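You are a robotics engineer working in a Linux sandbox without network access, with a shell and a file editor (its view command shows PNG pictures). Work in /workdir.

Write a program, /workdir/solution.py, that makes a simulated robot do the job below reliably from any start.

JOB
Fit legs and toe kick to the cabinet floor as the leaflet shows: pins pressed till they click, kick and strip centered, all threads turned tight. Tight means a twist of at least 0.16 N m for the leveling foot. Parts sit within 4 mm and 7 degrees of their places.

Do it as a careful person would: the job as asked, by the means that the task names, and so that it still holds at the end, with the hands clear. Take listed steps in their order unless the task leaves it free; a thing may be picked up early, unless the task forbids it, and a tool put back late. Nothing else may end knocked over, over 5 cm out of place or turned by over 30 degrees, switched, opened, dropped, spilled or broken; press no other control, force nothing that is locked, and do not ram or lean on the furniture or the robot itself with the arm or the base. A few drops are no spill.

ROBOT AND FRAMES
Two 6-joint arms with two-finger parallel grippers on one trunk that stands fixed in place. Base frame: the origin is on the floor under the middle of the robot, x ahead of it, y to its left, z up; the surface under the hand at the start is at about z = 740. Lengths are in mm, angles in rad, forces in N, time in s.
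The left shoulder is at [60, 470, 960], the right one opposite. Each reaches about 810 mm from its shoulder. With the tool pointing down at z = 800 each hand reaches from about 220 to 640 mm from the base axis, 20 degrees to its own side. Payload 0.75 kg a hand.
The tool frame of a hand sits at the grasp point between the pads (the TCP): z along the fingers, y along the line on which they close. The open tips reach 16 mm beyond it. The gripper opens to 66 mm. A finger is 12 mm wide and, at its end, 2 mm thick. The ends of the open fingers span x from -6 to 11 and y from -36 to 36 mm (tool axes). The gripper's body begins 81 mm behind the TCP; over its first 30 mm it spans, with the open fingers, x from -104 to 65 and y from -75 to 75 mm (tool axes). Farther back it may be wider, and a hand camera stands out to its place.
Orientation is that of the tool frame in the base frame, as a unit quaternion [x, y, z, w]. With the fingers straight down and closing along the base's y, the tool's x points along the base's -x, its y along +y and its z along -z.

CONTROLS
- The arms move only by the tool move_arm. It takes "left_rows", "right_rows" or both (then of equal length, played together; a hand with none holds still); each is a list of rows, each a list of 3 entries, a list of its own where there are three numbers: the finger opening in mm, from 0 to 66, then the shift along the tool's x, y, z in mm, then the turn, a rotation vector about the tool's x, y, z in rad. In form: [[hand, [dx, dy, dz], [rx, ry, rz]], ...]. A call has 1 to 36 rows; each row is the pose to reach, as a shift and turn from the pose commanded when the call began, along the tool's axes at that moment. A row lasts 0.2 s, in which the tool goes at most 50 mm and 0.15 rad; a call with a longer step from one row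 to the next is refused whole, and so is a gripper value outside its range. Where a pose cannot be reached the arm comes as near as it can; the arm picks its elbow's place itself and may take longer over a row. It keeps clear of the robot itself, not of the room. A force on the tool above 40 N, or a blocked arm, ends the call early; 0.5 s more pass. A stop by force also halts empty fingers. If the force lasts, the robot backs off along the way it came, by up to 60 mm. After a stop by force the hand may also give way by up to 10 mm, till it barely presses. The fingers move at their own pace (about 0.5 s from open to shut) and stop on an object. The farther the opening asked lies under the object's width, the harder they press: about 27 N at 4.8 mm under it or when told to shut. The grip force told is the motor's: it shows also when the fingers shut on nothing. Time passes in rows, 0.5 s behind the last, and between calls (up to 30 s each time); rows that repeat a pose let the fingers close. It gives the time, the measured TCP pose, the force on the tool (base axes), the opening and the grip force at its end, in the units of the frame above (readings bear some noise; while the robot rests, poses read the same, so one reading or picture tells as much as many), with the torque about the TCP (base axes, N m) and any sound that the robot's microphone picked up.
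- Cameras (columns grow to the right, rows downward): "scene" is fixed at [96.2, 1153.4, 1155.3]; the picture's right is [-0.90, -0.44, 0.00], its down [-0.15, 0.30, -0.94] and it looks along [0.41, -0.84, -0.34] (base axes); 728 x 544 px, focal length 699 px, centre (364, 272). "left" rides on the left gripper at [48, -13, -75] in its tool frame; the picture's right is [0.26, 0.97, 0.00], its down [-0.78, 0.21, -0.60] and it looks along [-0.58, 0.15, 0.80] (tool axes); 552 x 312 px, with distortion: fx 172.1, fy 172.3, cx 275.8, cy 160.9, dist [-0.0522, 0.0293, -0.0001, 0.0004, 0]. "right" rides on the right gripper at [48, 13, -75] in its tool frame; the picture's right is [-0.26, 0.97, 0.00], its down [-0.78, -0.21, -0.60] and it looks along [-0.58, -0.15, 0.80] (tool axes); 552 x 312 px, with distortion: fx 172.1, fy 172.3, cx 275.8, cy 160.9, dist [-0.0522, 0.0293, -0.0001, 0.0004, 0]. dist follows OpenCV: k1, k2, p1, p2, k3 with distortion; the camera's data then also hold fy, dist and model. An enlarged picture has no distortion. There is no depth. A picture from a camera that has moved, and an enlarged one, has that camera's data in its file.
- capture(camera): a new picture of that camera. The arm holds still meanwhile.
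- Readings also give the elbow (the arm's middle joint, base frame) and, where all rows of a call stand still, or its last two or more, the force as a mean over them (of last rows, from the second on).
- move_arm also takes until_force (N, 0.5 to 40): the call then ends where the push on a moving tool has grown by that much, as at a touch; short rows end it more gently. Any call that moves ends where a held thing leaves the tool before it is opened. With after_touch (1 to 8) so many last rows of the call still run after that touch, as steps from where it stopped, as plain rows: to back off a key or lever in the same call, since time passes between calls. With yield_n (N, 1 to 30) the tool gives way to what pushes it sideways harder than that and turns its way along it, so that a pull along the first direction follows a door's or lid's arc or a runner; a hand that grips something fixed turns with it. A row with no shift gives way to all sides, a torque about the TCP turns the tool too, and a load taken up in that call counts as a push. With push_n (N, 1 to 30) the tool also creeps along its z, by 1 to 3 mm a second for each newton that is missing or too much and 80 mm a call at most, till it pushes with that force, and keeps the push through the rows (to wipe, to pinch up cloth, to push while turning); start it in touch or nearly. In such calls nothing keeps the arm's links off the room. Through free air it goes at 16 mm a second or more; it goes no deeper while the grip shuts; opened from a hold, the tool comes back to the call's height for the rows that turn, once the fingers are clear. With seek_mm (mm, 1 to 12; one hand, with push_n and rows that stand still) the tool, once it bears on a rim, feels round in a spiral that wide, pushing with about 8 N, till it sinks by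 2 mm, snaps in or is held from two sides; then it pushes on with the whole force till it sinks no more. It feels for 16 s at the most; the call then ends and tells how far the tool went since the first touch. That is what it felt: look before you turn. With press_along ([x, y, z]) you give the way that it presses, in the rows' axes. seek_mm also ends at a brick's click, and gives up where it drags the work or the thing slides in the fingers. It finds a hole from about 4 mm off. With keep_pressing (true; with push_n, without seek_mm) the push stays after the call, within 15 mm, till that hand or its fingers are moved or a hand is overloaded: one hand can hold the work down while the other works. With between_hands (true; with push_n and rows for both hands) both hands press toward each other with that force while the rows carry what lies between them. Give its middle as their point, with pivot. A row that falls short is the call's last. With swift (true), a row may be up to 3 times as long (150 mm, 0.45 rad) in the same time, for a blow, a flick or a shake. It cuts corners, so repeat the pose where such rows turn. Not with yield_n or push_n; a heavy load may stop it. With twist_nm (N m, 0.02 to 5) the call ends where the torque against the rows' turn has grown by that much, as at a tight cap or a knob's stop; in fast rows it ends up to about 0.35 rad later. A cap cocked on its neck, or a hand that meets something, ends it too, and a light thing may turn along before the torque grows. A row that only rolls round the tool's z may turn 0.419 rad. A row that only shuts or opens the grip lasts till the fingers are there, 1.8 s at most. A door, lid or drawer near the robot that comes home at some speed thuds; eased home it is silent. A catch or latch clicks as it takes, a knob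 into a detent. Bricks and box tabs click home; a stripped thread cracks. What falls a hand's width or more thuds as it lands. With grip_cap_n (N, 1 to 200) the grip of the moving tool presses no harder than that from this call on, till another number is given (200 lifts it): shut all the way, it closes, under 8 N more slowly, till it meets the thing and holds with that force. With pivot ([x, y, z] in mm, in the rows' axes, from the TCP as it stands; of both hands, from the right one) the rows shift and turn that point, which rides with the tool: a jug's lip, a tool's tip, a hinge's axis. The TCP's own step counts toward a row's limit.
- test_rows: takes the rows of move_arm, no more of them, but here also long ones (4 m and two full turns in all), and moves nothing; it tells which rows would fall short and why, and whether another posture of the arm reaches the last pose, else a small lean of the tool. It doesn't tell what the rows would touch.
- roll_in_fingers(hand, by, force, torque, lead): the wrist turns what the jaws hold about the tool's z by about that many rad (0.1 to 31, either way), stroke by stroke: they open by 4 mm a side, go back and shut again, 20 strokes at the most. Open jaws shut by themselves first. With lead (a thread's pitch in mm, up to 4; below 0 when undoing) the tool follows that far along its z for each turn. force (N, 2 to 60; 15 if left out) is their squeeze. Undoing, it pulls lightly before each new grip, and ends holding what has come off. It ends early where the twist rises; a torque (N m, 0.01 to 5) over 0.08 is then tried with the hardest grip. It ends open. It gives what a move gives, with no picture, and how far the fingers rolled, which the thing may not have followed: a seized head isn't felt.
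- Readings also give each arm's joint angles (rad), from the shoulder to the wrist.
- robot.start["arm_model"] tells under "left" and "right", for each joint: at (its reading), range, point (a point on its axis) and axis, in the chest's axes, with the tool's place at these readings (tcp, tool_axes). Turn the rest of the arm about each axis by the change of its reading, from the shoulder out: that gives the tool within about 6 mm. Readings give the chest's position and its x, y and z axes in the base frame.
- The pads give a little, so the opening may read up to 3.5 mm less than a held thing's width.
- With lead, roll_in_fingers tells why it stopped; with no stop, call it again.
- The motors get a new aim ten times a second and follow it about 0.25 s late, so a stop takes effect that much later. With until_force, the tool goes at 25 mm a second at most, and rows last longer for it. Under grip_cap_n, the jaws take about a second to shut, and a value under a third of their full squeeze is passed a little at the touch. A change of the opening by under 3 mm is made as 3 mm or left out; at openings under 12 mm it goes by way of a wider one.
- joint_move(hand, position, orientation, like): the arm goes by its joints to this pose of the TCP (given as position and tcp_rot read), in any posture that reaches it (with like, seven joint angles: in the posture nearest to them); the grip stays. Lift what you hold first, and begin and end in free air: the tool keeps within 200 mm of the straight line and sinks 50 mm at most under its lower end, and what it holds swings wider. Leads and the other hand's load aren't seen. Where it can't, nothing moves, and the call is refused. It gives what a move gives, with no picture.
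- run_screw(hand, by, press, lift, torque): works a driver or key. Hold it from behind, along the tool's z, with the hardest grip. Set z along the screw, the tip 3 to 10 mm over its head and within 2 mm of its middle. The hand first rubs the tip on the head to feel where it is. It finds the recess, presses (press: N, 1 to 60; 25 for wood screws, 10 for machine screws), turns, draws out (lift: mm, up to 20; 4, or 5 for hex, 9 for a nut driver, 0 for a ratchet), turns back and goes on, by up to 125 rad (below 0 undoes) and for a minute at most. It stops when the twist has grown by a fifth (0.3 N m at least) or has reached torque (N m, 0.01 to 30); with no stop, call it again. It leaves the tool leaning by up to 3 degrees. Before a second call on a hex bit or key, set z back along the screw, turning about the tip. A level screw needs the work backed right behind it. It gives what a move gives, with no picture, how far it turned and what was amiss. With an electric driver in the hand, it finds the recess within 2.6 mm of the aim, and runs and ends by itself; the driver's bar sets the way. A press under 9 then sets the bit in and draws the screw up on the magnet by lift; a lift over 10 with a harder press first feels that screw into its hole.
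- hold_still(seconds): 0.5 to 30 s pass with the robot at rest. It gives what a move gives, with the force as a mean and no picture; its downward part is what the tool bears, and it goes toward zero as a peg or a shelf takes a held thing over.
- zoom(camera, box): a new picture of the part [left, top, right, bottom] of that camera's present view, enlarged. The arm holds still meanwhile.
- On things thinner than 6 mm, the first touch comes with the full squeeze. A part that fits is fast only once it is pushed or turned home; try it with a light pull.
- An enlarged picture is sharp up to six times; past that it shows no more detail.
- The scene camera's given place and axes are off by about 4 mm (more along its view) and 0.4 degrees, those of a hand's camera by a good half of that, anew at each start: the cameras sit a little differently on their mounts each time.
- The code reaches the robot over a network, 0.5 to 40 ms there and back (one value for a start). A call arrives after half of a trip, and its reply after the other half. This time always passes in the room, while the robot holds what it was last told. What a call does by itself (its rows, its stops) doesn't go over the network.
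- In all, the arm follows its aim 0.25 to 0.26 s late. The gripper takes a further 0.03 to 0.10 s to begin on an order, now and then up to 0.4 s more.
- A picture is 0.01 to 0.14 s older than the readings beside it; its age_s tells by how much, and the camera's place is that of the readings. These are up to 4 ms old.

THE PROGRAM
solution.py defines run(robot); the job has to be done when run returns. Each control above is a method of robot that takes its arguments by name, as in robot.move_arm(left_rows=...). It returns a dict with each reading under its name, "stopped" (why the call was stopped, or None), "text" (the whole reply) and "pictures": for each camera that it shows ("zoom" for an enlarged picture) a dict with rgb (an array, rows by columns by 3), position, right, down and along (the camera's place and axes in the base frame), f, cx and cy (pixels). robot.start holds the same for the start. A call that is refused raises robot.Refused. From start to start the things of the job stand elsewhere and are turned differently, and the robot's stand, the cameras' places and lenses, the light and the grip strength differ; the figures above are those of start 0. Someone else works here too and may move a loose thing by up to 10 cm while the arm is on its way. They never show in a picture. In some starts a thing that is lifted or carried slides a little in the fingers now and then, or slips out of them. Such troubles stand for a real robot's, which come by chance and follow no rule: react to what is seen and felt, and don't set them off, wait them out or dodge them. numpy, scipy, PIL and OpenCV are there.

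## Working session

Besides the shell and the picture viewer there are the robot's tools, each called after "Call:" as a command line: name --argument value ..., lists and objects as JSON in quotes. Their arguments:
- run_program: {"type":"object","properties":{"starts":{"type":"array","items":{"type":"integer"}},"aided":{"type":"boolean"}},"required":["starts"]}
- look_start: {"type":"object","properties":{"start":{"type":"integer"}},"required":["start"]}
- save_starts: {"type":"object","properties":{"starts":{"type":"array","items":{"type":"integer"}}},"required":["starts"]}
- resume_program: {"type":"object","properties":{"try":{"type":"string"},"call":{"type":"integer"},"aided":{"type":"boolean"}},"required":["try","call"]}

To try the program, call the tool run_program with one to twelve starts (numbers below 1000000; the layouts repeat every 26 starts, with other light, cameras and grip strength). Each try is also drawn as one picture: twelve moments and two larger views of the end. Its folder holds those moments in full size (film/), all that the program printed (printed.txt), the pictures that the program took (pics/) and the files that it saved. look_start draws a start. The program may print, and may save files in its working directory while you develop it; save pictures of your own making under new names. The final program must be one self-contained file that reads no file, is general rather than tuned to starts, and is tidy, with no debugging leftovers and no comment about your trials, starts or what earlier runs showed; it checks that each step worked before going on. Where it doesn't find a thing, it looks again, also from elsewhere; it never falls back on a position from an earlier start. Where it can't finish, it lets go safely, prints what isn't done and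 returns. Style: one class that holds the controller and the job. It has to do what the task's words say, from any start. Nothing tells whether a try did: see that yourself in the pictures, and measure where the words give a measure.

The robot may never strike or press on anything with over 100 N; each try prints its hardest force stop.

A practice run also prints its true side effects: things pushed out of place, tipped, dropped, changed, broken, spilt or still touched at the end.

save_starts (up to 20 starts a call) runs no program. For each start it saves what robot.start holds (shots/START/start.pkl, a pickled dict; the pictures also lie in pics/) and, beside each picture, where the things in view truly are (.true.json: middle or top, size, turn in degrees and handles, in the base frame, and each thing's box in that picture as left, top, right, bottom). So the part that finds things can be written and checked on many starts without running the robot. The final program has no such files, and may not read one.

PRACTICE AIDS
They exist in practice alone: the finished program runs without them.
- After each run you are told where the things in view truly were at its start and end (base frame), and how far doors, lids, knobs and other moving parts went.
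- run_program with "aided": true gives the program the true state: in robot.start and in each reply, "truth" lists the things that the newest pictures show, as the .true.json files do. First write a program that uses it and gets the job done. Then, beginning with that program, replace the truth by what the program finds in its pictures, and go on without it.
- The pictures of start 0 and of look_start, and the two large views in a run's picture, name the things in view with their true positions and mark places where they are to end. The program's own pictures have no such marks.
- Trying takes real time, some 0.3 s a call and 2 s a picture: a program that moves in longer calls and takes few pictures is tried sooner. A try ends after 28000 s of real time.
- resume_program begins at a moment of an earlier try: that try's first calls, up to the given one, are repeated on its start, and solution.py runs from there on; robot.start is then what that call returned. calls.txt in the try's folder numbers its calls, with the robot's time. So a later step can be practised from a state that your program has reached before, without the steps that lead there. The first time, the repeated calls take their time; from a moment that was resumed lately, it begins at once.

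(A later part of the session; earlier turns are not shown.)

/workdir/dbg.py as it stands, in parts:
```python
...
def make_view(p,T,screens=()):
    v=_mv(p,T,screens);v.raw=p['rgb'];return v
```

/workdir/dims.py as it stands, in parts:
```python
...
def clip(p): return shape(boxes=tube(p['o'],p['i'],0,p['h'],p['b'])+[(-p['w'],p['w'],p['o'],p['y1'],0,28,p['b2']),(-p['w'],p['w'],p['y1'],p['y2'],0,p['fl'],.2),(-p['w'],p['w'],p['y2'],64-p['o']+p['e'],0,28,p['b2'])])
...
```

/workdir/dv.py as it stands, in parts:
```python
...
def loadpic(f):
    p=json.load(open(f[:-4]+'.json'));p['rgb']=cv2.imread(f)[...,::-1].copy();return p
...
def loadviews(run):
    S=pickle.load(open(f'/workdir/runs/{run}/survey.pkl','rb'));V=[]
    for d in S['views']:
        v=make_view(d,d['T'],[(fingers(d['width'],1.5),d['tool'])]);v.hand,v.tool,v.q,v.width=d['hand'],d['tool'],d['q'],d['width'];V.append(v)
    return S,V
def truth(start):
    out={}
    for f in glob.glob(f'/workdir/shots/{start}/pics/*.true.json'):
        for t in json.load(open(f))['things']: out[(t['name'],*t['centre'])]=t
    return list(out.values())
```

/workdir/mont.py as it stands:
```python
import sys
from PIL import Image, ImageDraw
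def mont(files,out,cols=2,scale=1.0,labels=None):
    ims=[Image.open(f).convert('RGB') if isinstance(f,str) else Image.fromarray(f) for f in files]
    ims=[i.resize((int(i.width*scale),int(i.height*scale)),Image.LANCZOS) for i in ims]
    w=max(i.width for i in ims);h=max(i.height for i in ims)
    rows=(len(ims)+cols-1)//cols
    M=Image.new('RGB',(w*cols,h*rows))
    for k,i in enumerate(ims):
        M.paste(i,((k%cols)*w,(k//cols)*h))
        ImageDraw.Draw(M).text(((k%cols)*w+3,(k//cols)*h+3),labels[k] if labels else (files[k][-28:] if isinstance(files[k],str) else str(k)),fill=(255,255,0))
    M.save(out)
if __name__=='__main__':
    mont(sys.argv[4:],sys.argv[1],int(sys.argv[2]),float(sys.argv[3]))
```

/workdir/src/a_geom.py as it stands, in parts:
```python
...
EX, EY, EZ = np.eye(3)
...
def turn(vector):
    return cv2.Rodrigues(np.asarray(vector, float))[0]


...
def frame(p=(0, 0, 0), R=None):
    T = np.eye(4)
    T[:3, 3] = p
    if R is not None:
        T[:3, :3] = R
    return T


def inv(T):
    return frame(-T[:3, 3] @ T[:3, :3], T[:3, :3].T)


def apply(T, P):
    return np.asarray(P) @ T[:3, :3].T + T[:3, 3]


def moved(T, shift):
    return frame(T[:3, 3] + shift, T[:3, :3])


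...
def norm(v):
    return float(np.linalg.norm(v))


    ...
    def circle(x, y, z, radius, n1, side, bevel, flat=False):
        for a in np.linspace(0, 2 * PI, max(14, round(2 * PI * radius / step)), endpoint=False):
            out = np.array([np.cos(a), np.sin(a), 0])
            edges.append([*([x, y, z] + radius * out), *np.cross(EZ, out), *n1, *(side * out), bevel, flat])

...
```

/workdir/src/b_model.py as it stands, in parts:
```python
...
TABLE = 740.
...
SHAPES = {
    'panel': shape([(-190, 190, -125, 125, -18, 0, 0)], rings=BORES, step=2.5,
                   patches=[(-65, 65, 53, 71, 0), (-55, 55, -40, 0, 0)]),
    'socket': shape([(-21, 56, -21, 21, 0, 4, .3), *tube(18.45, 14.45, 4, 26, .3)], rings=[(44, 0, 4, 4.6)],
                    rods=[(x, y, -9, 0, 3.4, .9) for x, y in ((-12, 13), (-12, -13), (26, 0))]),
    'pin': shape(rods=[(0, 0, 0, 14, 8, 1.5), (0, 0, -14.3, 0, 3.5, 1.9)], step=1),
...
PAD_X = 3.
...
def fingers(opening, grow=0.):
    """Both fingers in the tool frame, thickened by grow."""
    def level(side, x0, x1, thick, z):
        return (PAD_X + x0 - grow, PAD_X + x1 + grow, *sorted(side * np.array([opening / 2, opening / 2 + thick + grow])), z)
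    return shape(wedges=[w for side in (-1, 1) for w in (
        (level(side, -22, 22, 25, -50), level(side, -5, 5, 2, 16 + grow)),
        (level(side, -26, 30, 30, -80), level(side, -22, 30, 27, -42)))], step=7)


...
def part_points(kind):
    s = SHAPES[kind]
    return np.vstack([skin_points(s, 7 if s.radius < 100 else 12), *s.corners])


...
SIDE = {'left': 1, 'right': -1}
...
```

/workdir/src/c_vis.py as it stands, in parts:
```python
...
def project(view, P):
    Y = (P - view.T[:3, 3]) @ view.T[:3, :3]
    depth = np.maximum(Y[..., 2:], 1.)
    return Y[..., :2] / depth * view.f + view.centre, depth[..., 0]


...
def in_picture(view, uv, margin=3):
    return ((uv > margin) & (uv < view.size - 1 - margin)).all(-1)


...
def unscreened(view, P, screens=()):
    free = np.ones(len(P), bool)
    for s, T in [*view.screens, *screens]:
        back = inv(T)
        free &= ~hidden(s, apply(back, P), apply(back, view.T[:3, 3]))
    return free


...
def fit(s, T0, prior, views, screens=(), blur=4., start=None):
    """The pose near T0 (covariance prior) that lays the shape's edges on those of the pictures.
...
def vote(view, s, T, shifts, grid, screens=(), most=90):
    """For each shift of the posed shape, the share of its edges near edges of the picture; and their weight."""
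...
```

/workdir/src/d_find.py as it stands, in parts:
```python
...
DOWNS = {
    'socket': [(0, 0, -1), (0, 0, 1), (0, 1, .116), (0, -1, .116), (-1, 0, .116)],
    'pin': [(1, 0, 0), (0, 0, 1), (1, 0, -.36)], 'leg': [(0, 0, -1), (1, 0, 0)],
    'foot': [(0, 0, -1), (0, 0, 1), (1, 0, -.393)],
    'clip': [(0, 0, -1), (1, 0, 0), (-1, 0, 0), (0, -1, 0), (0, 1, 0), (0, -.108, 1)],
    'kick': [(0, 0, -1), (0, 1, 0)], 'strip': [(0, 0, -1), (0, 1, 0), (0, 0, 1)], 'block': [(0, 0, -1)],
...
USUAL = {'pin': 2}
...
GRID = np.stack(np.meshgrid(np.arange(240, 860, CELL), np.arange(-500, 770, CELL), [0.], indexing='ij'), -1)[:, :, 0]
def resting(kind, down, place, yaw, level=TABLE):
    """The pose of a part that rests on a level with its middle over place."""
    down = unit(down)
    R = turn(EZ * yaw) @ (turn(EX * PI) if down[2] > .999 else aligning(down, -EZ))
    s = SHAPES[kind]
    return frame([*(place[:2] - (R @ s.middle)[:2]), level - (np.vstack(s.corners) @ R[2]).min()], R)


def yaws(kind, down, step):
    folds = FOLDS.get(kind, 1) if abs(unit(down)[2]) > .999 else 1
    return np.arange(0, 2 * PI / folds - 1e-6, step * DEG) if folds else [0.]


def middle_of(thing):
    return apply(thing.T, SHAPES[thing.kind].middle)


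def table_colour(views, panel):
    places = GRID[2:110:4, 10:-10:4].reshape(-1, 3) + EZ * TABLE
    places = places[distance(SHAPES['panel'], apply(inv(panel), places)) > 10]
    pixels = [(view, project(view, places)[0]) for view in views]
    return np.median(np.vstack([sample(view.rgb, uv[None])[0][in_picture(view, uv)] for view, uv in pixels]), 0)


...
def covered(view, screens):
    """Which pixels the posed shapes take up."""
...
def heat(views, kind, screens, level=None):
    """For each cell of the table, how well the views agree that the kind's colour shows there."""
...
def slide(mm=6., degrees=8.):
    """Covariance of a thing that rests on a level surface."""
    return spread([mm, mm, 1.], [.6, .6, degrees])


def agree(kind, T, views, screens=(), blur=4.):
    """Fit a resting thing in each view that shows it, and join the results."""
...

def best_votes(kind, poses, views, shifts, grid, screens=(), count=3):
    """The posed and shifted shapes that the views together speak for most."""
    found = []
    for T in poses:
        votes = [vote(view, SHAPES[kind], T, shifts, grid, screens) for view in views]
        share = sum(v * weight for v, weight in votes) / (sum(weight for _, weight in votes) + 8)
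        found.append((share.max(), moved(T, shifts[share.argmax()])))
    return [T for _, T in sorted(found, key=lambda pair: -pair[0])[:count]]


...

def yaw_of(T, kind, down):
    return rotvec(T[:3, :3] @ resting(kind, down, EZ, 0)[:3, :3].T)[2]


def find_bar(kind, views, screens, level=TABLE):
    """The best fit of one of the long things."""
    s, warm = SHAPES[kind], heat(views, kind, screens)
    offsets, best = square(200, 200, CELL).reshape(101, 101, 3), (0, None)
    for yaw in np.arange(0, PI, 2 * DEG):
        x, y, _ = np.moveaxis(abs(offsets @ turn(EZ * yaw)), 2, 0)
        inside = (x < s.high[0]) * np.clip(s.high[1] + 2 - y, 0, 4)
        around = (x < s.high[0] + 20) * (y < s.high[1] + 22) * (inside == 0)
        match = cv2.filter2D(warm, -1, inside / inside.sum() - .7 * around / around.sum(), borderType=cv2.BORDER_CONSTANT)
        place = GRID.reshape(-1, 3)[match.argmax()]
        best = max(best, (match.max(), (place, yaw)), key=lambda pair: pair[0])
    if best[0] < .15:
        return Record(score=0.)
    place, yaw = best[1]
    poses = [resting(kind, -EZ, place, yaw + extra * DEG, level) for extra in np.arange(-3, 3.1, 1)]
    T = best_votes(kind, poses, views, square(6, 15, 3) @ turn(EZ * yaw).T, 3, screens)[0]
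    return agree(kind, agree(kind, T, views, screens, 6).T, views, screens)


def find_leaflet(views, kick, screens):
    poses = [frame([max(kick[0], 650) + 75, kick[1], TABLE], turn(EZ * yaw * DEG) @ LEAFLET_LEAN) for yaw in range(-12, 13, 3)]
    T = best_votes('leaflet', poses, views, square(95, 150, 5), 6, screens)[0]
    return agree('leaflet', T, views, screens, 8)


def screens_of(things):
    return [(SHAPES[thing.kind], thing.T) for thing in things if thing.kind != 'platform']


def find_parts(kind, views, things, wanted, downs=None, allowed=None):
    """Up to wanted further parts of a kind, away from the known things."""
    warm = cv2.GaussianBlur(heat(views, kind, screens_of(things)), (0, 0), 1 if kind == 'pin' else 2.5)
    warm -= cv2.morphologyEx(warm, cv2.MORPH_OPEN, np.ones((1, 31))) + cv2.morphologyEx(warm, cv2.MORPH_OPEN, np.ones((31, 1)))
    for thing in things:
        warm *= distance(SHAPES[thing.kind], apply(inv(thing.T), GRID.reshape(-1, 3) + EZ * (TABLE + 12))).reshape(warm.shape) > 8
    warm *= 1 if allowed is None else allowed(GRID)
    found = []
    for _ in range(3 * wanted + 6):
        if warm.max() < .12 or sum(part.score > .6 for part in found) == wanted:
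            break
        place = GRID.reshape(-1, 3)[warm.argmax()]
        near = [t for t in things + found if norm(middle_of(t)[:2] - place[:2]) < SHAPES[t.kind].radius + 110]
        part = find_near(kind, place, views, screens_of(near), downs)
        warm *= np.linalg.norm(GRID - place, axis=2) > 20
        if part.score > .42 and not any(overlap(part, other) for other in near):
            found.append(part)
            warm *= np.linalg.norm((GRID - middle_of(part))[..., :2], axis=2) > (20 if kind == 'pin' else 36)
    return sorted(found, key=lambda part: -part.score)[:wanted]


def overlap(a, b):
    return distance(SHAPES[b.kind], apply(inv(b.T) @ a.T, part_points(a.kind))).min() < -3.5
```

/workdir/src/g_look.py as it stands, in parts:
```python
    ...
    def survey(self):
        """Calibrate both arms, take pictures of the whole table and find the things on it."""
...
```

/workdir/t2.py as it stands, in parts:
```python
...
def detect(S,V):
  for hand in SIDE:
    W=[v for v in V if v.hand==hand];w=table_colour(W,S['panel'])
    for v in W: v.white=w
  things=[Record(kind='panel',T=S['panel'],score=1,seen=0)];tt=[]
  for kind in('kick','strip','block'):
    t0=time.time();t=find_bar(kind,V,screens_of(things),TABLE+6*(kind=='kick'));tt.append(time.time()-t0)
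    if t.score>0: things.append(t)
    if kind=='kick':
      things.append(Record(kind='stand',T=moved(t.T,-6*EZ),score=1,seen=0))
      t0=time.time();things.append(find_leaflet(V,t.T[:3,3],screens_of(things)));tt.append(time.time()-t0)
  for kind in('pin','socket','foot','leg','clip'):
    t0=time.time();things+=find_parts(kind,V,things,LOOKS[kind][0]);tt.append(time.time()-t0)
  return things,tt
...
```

View /workdir/tmp/a.png

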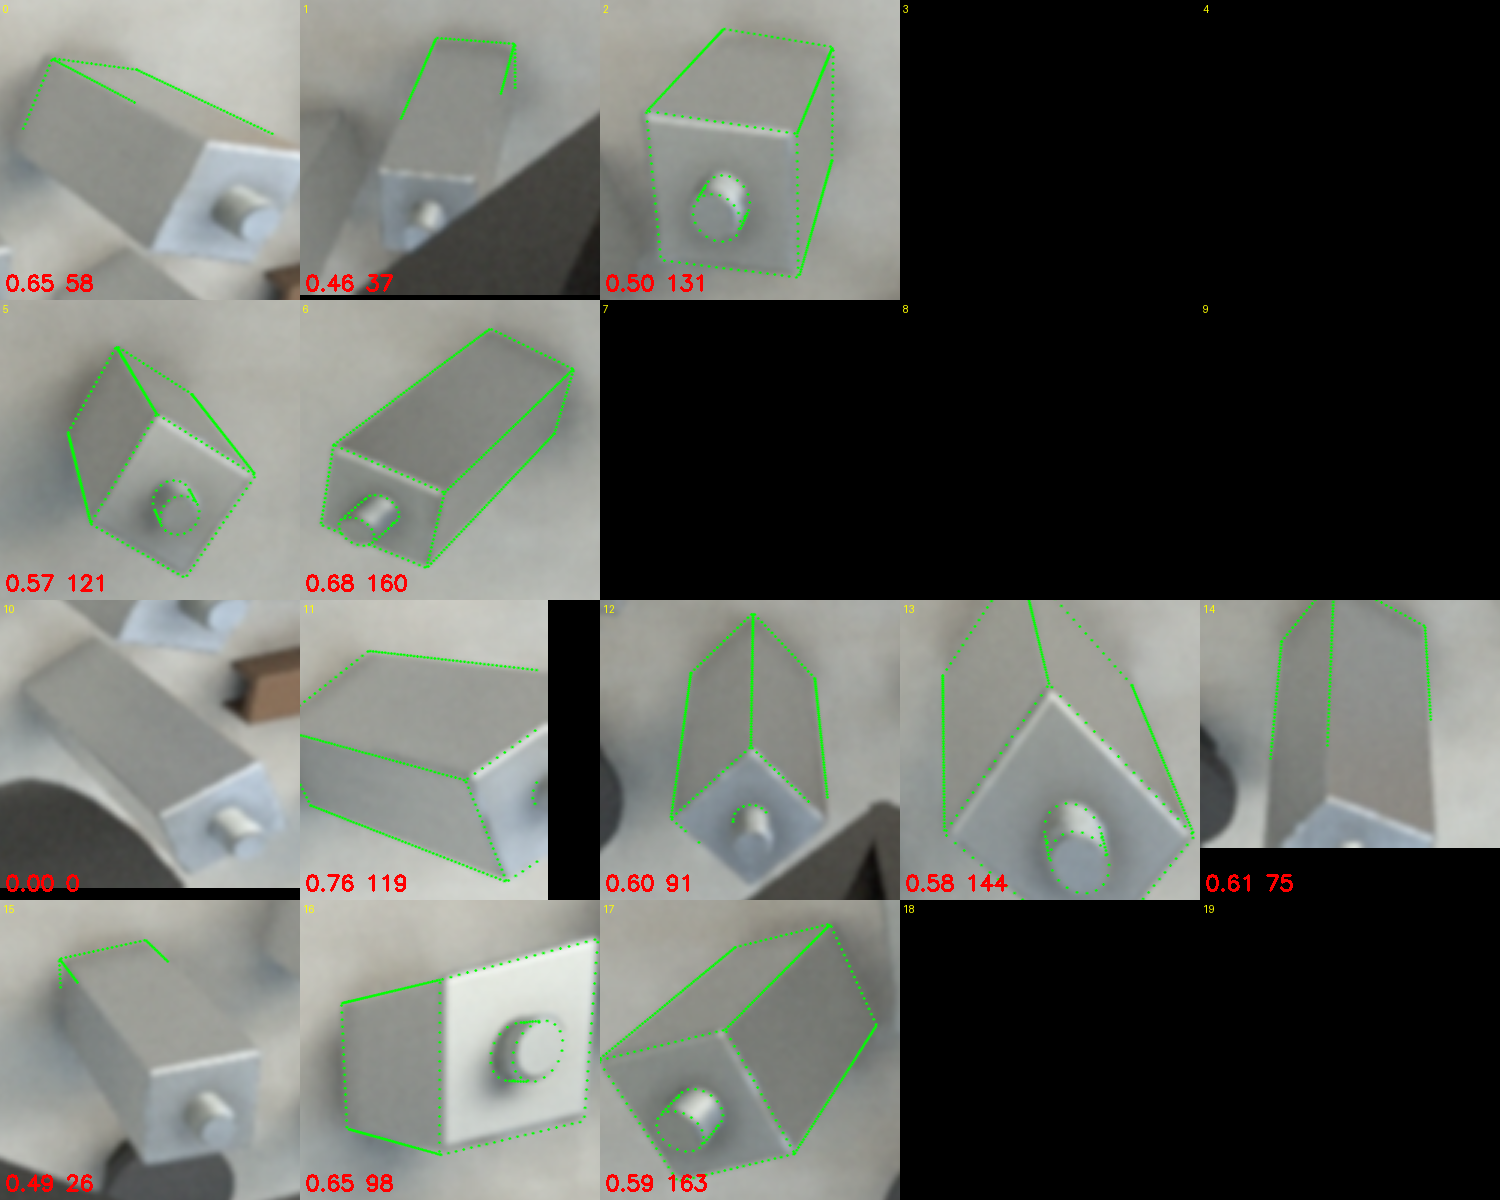

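```bash
cd /workdir && cat > t1.py <<'E'
exec(open('dv.py').read())
ims=[]
def ov(v,w,T):
    im=(255*(np.clip(v.rgb,0,255)/255)**.5).astype(np.uint8).copy()
    m=covered(v,[(fingers(w),T)]).astype(np.uint8);m=cv2.erode(m,np.ones((7,7)))
    cv2.drawContours(im,cv2.findContours(m,cv2.RETR_LIST,cv2.CHAIN_APPROX_NONE)[0],-1,(0,255,0));return im
S,V=loadviews('013_start10')
for v in (V[3],V[-12]): ims.append(ov(v,0,v.tool))
for hand in SIDE:
    p=loadpic(f'runs/013_start10/pics/000_{hand}.png')
    K=np.array([[172.1,0,275.3],[0,172.3,160.4],[0,0,1]]);p['rgb']=cv2.undistort(p['rgb'],K,np.array([-0.0522,0.0293,0,0,0]))
    ims.append(ov(make_view(p,S['arms'][hand]['mount']),66,frame()))
mont(ims,'tmp/a.png',2,1.5)
E
python3 t1.py
```

```text
(no output)
```

View /workdir/tmp/a.png

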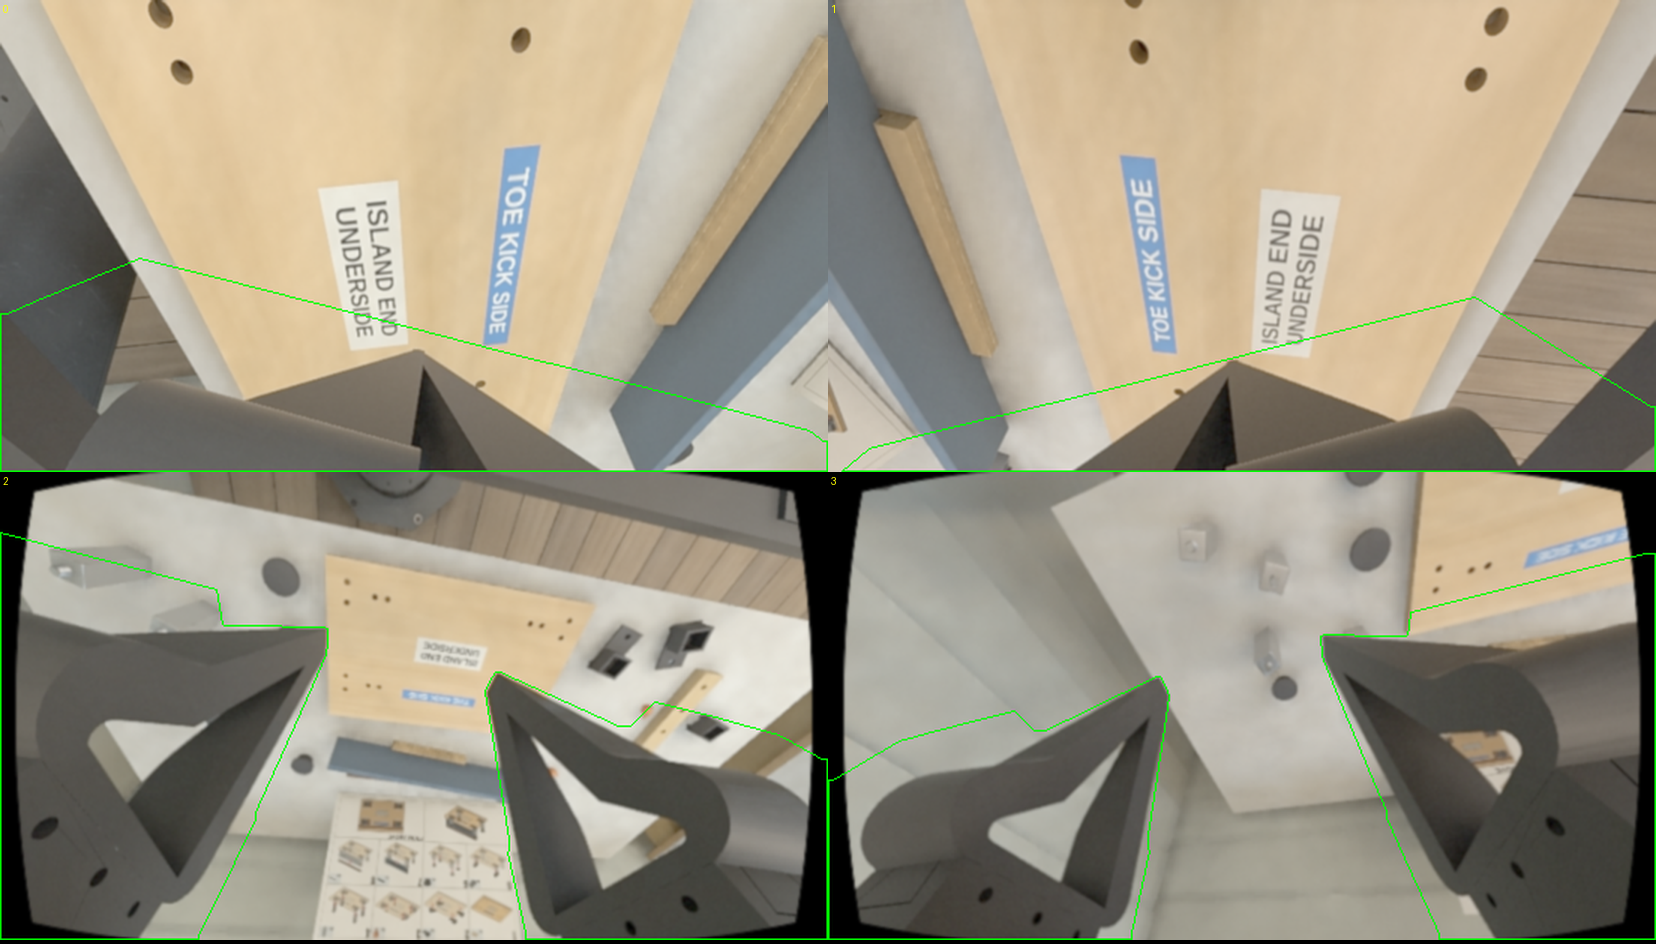

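```bash
cd /workdir && cat > t1.py <<'E'
exec(open('dv.py').read())
D=[]
for run in ('013_start10','013_start0'):
  S,V=loadviews(run)
  for hand in SIDE:
    W=[v for v in V if v.hand==hand and abs(v.f-331)<3]
    m=np.percentile([v.rgb.mean(2) for v in W],90,axis=0);m=m<.62*np.median(m)
    v=W[0];v.T=S['arms'][hand]['mount'];D.append((v,m))
def mk(p,opening=0):
    def level(side,x0,x1,t,z): return (PAD_X+x0,PAD_X+x1,*sorted(side*np.array([opening/2,opening/2+t])),z)
    w=[w for side in(-1,1) for w in ((level(side,-22,p[0],p[1],-50),level(side,-5,5,2,16)),(level(side,-26,p[2],p[3],-80),level(side,-22,p[4],p[5],p[6])))]
    return Record(corners=[np.array([[r[i],r[2+j],r[4]] for r in ww for i in(0,1) for j in(0,1)]) for ww in w])
def cost(p):
    c=0
    for v,m in D:
        k=cv2.erode(covered(v,[(mk(p),frame())]).astype(np.uint8),np.ones((7,7)))>0
        c+=8*(m&~k).sum()+(k&~m).sum()
    return c
p=np.array([20,24,24,30,22,26,-46.]);b=cost(p)
for it in range(5):
  for i in range(7):
    for d in(-3,-1,1,3):
      q=p.copy();q[i]+=d;c=cost(q)
      if c<b and q[2]>=22: b,p=c,q
print(p,b)
mont([np.dstack([m*255,(cv2.erode(covered(v,[(mk(p),frame())]).astype(np.uint8),np.ones((7,7)))>0)*255,m*0]).astype(np.uint8) for v,m in D],'tmp/a.png',2,.7)
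E
python3 t1.py
```

```text
Traceback (most recent call last):
  File "/workdir/t1.py", line 7, in <module>
    m=np.percentile([v.rgb.mean(2) for v in W],90,axis=0);m=m<.62*np.median(m)
IndexError: index -1 is out of bounds for axis 0 with size 0
```

View /workdir/tmp/a.png

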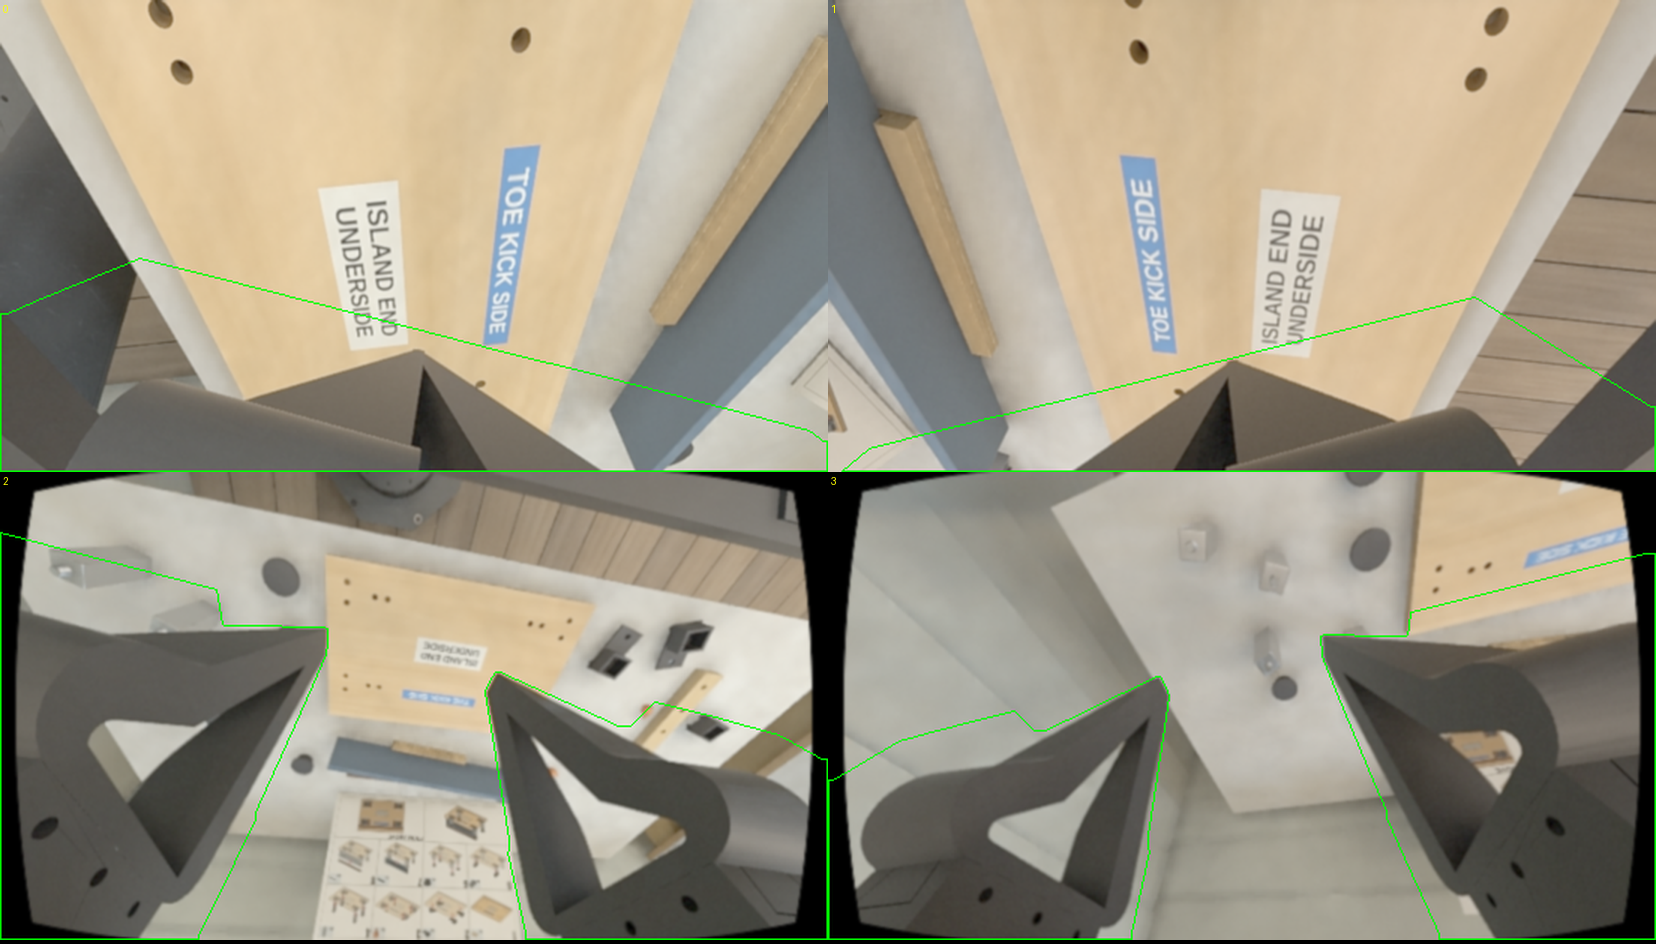

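```bash
cd /workdir && sed -i 's/abs(v.f-331)<3/abs(v.f-V[-1].f)<3/' t1.py && python3 t1.py && python3 -c "
import cv2;m=cv2.imread('/workdir/tmp/a.png');r,g=m[...,2]>128,m[...,1]>128;print((r&~g).sum()/4,(g&~r).sum()/4,r.sum()/4)"
python3 -c "
import pickle;S=pickle.load(open('/workdir/runs/013_start0/survey.pkl','rb'));v=S['views'][-1];print(v['f'],v['cx'],v['cy'],v['rgb'].shape)"
```

```text
[ 21.  25.  22.  25.  23.  26. -45.] 5911
14.0 614.25 6746.5
323.4 275.8 310.5 (315, 552, 3)
```

```bash
cd /workdir && python3 - <<'E'
s=open('src/b_model.py').read()
s=s.replace('''        (level(side, -22, 22, 25, -50), level(side, -5, 5, 2, 16 + grow)),
        (level(side, -26, 30, 30, -80), level(side, -22, 30, 27, -42)))], step=7)''','''        (level(side, -22, 21, 25, -50), level(side, -5, 5, 2, 16 + grow)),
        (level(side, -26, 22, 26, -80), level(side, -22, 23, 26, -45)))], step=7)''')
open('src/b_model.py','w').write(s)
E
cat > t1.py <<'E'
exec(open('dv.py').read())
run='013_start2'
S,V=loadviews(run);things=[Record(**t) for t in pickle.load(open(f'runs/{run}/things.pkl','rb'))]
for hand in SIDE:
    W=[v for v in V if v.hand==hand];w=table_colour(W,S['panel'])
    for v in W: v.white=w
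known=[t for t in things if t.kind not in('leg',)]
fn=find_near
def find_near(kind,place,*a,**k):
    r=fn(kind,place,*a,**k);print(place[:2],round(r.score,2),middle_of(r)[:2] if r.score else '');return r
find_parts('leg',V,known,4)
E
python3 t1.py
```

```text
[856. 392.] 0.09 [835.77 406.69]
[856. 416.] 0.1 [834.9  405.78]
[852. 436.] 0.1 [834.55 432.14]
[ 320. -264.] 0.57 [ 322.89 -266.81]
[ 776. -180.] 0.12 [ 773.92 -182.5 ]
[828. 288.] 0.19 [819.96 274.32]
[836. 396.] 0.09 [834.84 402.21]
[832. 268.] 0.18 [834.88 260.03]
[ 768. -160.] 0.22 [ 790.08 -137.6 ]
[ 756. -184.] 0.12 [ 763.97 -187.99]
[852. 372.] 0.09 [835.09 387.49]
[836. 420.] 0.1 [835.09 405.8 ]
[744. 716.] 0.19 [761.5  736.22]
[620. 416.] 0.52 [644.13 416.69]
[ 796. -188.] 0.18 [ 798.03 -173.31]
[696. 768.] 0.36 [702.81 775.8 ]
[852. 264.] 0.18 [834.21 260.19]
[756. 736.] 0.31 [777.59 759.64]
```

```bash
cd /workdir && python3 - <<'E'
s=open('src/d_find.py').read()
a=s.index('def best_votes');b=s.index('def yaw_of')
s=s[:a]+'''def best_votes(kind, poses, views, shifts, grid, screens=()):
    """Pairs of share and pose: for each posed shape the shift that the views speak for most, best first."""
    found = []
    for T in poses:
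        votes = [vote(view, SHAPES[kind], T, shifts, grid, screens) for view in views]
        share = sum(v * weight for v, weight in votes) / (sum(weight for _, weight in votes) + 8)
        found.append((share.max(), moved(T, shifts[share.argmax()])))
    return sorted(found, key=lambda pair: -pair[0])


def square(half_x, half_y, step):
    return np.array([[x, y, 0] for x in np.arange(-half_x, half_x + .1, step) for y in np.arange(-half_y, half_y + .1, step)])


def guesses(kind, place, views, screens, downs, step, level):
    """The views that show a place best, and the likely rests of a part there as (share, pose, down)."""
    probes = np.vstack([[*place[:2], level + z] + square(20, 20, 20) for z in (0, SHAPES[kind].high[2])])

    def worth(view):
        uv, depth = project(view, probes)
        return (in_picture(view, uv, 6) & unscreened(view, probes, screens)).mean() ** 2 * min(view.f / depth.mean(), 1.3)

    best = [view for view in sorted(views, key=worth)[:-3:-1] if worth(view) > .05]
    step *= .7 if kind == 'pin' else 1
    found = []
    for down in (downs or DOWNS[kind][:USUAL.get(kind, 1)]) if best else ():
        poses = [resting(kind, down, place, yaw, level) for yaw in yaws(kind, down, 20 if kind == 'pin' else 3.4 * step)]
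        found += [(*pair, down) for pair in best_votes(kind, poses, best, square(7 * step, 7 * step, step), step, screens)[:3]]
    return best, sorted(found, key=lambda guess: -guess[0])


def find_near(kind, place, views, screens=(), downs=None, level=TABLE):
    """The best fit of a part of that kind around a place."""
    best, likely = guesses(kind, place, views, screens, downs, 3., level)
    found = [Record(score=0.)]
    for _, T, down in likely[:6]:
        T = fit(SHAPES[kind], T, slide(), best[:1], screens, best[0].f / 85).T
        T = resting(kind, down, apply(T, SHAPES[kind].middle), yaw_of(T, kind, down), level)
        found.append(agree(kind, T, views, screens))
    return max(found, key=lambda thing: thing.score)


'''+s[b:]
s=s.replace("turn(EZ * yaw).T, 3, screens)[0]","turn(EZ * yaw).T, 3, screens)[0][1]").replace("square(95, 150, 5), 6, screens)[0]","square(95, 150, 5), 6, screens)[0][1]")
a=s.index("    found = []\n    for _ in range(3 * wanted");b=s.index('def overlap')
s=s[:a]+'''    seeds, found = [], []
    while warm.max() > .1 and len(seeds) < 40:
        seeds.append(GRID.reshape(-1, 3)[warm.argmax()])
        warm *= np.linalg.norm(GRID - seeds[-1], axis=2) > (20 if kind == 'pin' else 32)

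    def around(place):
        return [t for t in things + found if norm(middle_of(t)[:2] - place[:2]) < SHAPES[t.kind].radius + 110]

    ranked = [guess for seed in seeds for guess in guesses(kind, seed, views, screens_of(around(seed)), downs, 5., TABLE)[1][:1]]
    for _, T, _ in sorted(ranked, key=lambda guess: -guess[0])[:3 * wanted + 3]:
        place = apply(T, SHAPES[kind].middle)
        if sum(part.score > .55 for part in found) < wanted and all(norm(middle_of(part) - place) > 18 for part in found):
            part = find_near(kind, place, views, screens_of(around(place)), downs)
            if part.score > .42 and not any(overlap(part, other) for other in around(place)):
                found.append(part)
    return sorted(found, key=lambda part: -part.score)[:wanted]


'''+s[b:]
open('src/d_find.py','w').write(s)
s=open('t2.py').read()
s=s.replace("('pin','socket','foot','leg','clip')","('pin','socket','foot','clip','leg')")
open('t2.py','w').write(s)
E
python3 t2.py 013_start2 013_start0 012_start1 & python3 t2.py 013_start5 013_start10 012_start7; wait
```

```text
013_start5 [ 2.  2.  2.  1.  3. 13.  2.  7.  4.]
   panel:1.00(392,96) kick:0.74(4,11) stand:1.00(639,110) leaflet:0.80(780,62) strip:0.95(2,10) block:0.89(436,519) pin:0.74(-4,3) 0.74(-2,5) 0.72(500,466) 0.71(670,508) socket:0.78(-3,6) 0.77(-5,2) 0.74(-6,6) 0.72(-3,5) foot:0.89(536,-162) 0.88(4,8) 0.87(622,-130) 0.84(727,-263) clip:0.70(-4,9) 0.67(-3,9) leg:0.69(7,13) 0.66(6,12) 0.65(6,8) 0.64(4,11)
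013_start10 [ 2.  2.  1.  1.  3. 13.  2.  7.  4.]
   panel:1.00(396,163) kick:0.79(2,1) stand:1.00(613,175) leaflet:0.87(831,200) strip:0.97(-0,2) block:0.96(436,617) pin:0.83(528,569) 0.80(-2,3) 0.79(-4,2) 0.75(563,547) socket:0.84(-3,1) 0.82(-5,2) 0.81(-2,1) 0.77(-2,2) foot:0.88(395,-82) 0.87(663,-83) 0.87(0,-1) 0.86(570,-221) clip:0.77(-2,3) 0.75(-4,2) leg:0.72(2,-1) 0.67(1,-0) 0.66(1,0) 0.65(1,-1)
012_start7 [ 2.  2.  2.  1.  3. 11.  1.  5.  5.]
   panel:1.00(378,130) kick:0.78(7,-9) stand:1.00(585,145) leaflet:0.88(795,138) strip:0.95(4,-9) block:0.88(400,558) pin:0.78(450,372) 0.77(8,-7) 0.70(294,363) 0.69(11,-8) socket:0.83(9,-6) 0.82(12,-7) 0.76(5,-11) 0.70(8,-10) foot:0.88(496,-181) 0.84(287,-358) 0.83(580,-163) 0.82(-1,-6) clip:0.76(8,-11) 0.69(10,-10) leg:0.70(1,-6) 0.69(1,-8) 0.67(2,-6) 0.65(284,473)
013_start2 [ 2.  2.  2.  1.  3. 16.  2.  5.  7.]
   panel:1.00(416,107) kick:0.75(3,10) stand:1.00(634,133) leaflet:0.88(847,57) strip:0.94(2,8) block:0.91(435,524) pin:0.81(-2,7) 0.78(371,458) 0.78(-5,12) 0.71(472,484) socket:0.79(-7,11) 0.76(-0,12) 0.71(-3,10) 0.71(-3,8) foot:0.84(466,-430) 0.83(362,-174) 0.80(704,-192) 0.77(5,7) clip:0.76(-3,13) 0.73(-3,11) leg:0.57(6,5) 0.56(6,6)
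013_start0 [ 2.  2.  2.  1.  3. 14.  1.  5.  6.]
   panel:1.00(410,201) kick:0.78(0,-1) stand:1.00(649,124) leaflet:0.87(820,194) strip:0.93(0,-1) block:0.89(441,611) pin:0.77(0,-4) 0.73(376,662) 0.72(577,719) 0.68(1,-4) socket:0.74(-0,-3) 0.72(0,-4) 0.71(0,-4) 0.70(1,-4) foot:0.86(-3,3) 0.86(598,-267) 0.84(293,-260) 0.82(312,-103) clip:0.73(2,-5) 0.70(1,-4) leg:0.64(-2,7) 0.62(-2,3) 0.59(-4,2)
012_start1 [ 2.  1.  2.  1.  3. 15.  1.  4.  7.]
   panel:1.00(431,209) kick:0.77(8,6) stand:1.00(649,186) leaflet:0.78(795,198) strip:0.94(10,4) block:0.85(447,617) pin:0.81(577,421) 0.75(299,632) 0.74(6,3) 0.72(6,4) socket:0.77(6,1) 0.72(8,4) 0.72(8,2) 0.71(6,2) foot:0.84(559,-159) 0.83(313,-49) 0.77(315,-127) 0.74(13,7) clip:0.73(7,4) 0.71(8,5) leg:0.73(9,1) 0.68(11,5) 0.55(10,3) 0.50(14,6)
```

```bash
cd /workdir && cat > t1.py <<'E'
exec(open('dv.py').read())
ims=[]
for run in('013_start2','013_start0'):
  S,V=loadviews(run);things=[Record(**t) for t in pickle.load(open(f'runs/{run}/things.pkl','rb'))]
  for hand in SIDE:
    W=[v for v in V if v.hand==hand];w=table_colour(W,S['panel'])
    for v in W: v.white=w
  known=[t for t in things if t.kind not in('leg',)]
  h=heat(V,'leg',screens_of(known));warm=cv2.GaussianBlur(h,(0,0),2.5)
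  w2=warm-(cv2.morphologyEx(warm, cv2.MORPH_OPEN, np.ones((1, 31))) + cv2.morphologyEx(warm, cv2.MORPH_OPEN, np.ones((31, 1))))
  for h in(h,w2*2):
    im=cv2.resize((np.clip(h,0,1)*255).astype(np.uint8)[::-1,::-1],None,fx=2,fy=2);im=np.dstack([im]*3).copy()
    for t in truth(run.split('start')[1]):
      if t['name']=='square leg': cv2.circle(im,(int((768-t['centre'][1])/2),int((856-t['centre'][0])/2)),12,(255,0,0))
    ims.append(im)
mont(ims,'tmp/a.png',2)
E
python3 t1.py
```

```text
(no output)
```

View /workdir/tmp/a.png

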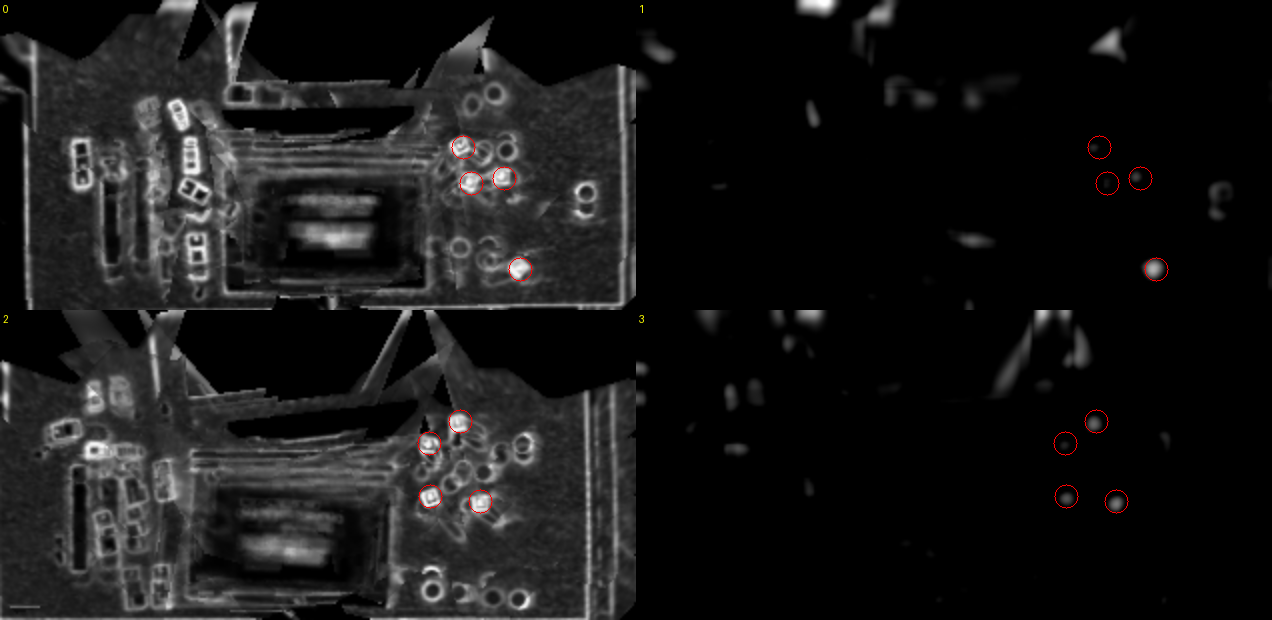

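```bash
cd /workdir && python3 - <<'E'
s=open('src/d_find.py').read()
s=s.replace("    warm -= cv2.morphologyEx(warm, cv2.MORPH_OPEN, np.ones((1, 31))) + cv2.morphologyEx(warm, cv2.MORPH_OPEN, np.ones((31, 1)))\n","")
a=s.index('def overlap')
s=s[:a]+'''def overlap(a, b):
    """Whether a would stand inside the bounds of b."""
    s, P = SHAPES[b.kind], apply(inv(b.T) @ a.T, part_points(a.kind))
    return ((P > s.low + 3.5) & (P < s.high - 3.5)).all(1).mean() > .02
'''
open('src/d_find.py','w').write(s)
E
(python3 t2.py 013_start2 013_start0 012_start1 012_start4 & python3 t2.py 013_start5 013_start10 012_start7 012_start3; wait) | sed 's/panel.*pin:/pin:/'
```

```text
013_start5 [ 2.  2.  2.  1.  3. 15.  2.  9.  5.]
   pin:0.74(-4,3) 0.74(-2,5) 0.72(500,466) 0.71(670,508) socket:0.78(-3,6) 0.77(-5,2) 0.74(-6,6) 0.72(-3,5) foot:0.89(536,-162) 0.88(4,8) 0.87(622,-130) 0.84(727,-263) clip:0.70(-4,9) 0.67(-3,9) leg:0.69(7,13) 0.66(6,12) 0.65(6,8) 0.64(4,11)
013_start10 [ 2.  2.  1.  1.  3. 12.  2. 10.  5.]
   pin:0.83(528,569) 0.80(-2,3) 0.79(-4,2) 0.75(563,547) socket:0.84(-3,1) 0.82(-5,2) 0.81(-2,1) 0.77(-2,2) foot:0.88(395,-82) 0.87(663,-83) 0.87(570,-221) 0.87(0,-1) clip:0.77(-2,3) 0.75(-4,2) leg:0.72(2,-1) 0.67(1,-0) 0.66(1,0) 0.65(1,-1)
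012_start7 [ 2.  2.  2.  1.  3. 11.  1.  8.  6.]
   pin:0.78(450,372) 0.77(8,-7) 0.70(294,363) 0.69(11,-8) socket:0.83(9,-6) 0.82(12,-7) 0.76(5,-11) 0.70(8,-10) foot:0.88(496,-181) 0.84(287,-358) 0.83(580,-163) 0.82(-1,-6) clip:0.76(8,-11) 0.69(10,-10) leg:0.70(1,-6) 0.69(1,-8) 0.67(2,-6) 0.59(-1,-5)
012_start3 [ 2.  1.  2.  1.  2. 13.  1.  9.  6.]
   pin:0.73(370,358) 0.72(504,554) 0.70(-3,-4) 0.70(-4,-3) socket:0.83(-3,-5) 0.73(-3,-4) 0.72(-3,-1) 0.68(-4,-3) foot:0.84(417,-286) 0.80(581,-195) 0.77(-2,4) 0.76(517,-430) clip:0.77(-4,-4) 0.75(-4,-1) leg:0.63(-3,5) 0.53(-2,4) 0.52(-7,-2) 0.51(-4,1)
013_start2 [ 2.  2.  2.  1.  3. 14.  2. 11.  8.]
   pin:0.81(-2,7) 0.78(371,458) 0.78(-5,12) 0.71(472,484) socket:0.79(-7,11) 0.76(-0,12) 0.71(-3,10) 0.71(-3,8) foot:0.84(466,-430) 0.82(362,-174) 0.80(704,-192) 0.77(5,7) clip:0.76(-3,13) 0.73(-3,11) leg:0.67(5,7) 0.65(5,7) 0.57(6,5) 0.56(6,6)
013_start0 [ 2.  2.  2.  1.  3. 13.  2. 10.  5.]
   pin:0.77(0,-4) 0.73(376,662) 0.72(577,719) 0.68(1,-4) socket:0.74(-0,-3) 0.72(0,-4) 0.71(0,-4) 0.70(1,-4) foot:0.86(-3,3) 0.86(598,-267) 0.84(293,-260) 0.83(312,-103) clip:0.73(2,-5) 0.70(1,-4) leg:0.67(-2,7) 0.66(-2,3) 0.60(-2,3) 0.59(-4,2)
012_start1 [ 2.  1.  2.  1.  3. 13.  1.  9.  8.]
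   pin:0.81(577,421) 0.75(299,632) 0.74(6,3) 0.72(6,4) socket:0.77(6,1) 0.72(8,4) 0.72(8,2) 0.71(6,2) foot:0.84(559,-159) 0.83(313,-49) 0.77(315,-127) 0.74(13,7) clip:0.73(7,4) 0.71(8,5) leg:0.73(9,1) 0.68(11,5) 0.64(11,4) 0.50(14,6)
012_start4 [ 2.  1.  2.  1.  2. 11.  1.  8.  3.]
   pin:0.75(-6,4) 0.73(277,637) 0.72(-9,-1) 0.64(649,647) socket:0.82(-7,2) 0.78(-8,1) 0.73(-6,3) 0.70(-7,-1) foot:0.86(664,-61) 0.86(409,-21) 0.84(357,-139) 0.83(-3,5) clip:0.73(-5,4) 0.72(-7,3) leg:0.72(-2,4) 0.68(-2,5) 0.65(-3,2) 0.56(-3,3)
```

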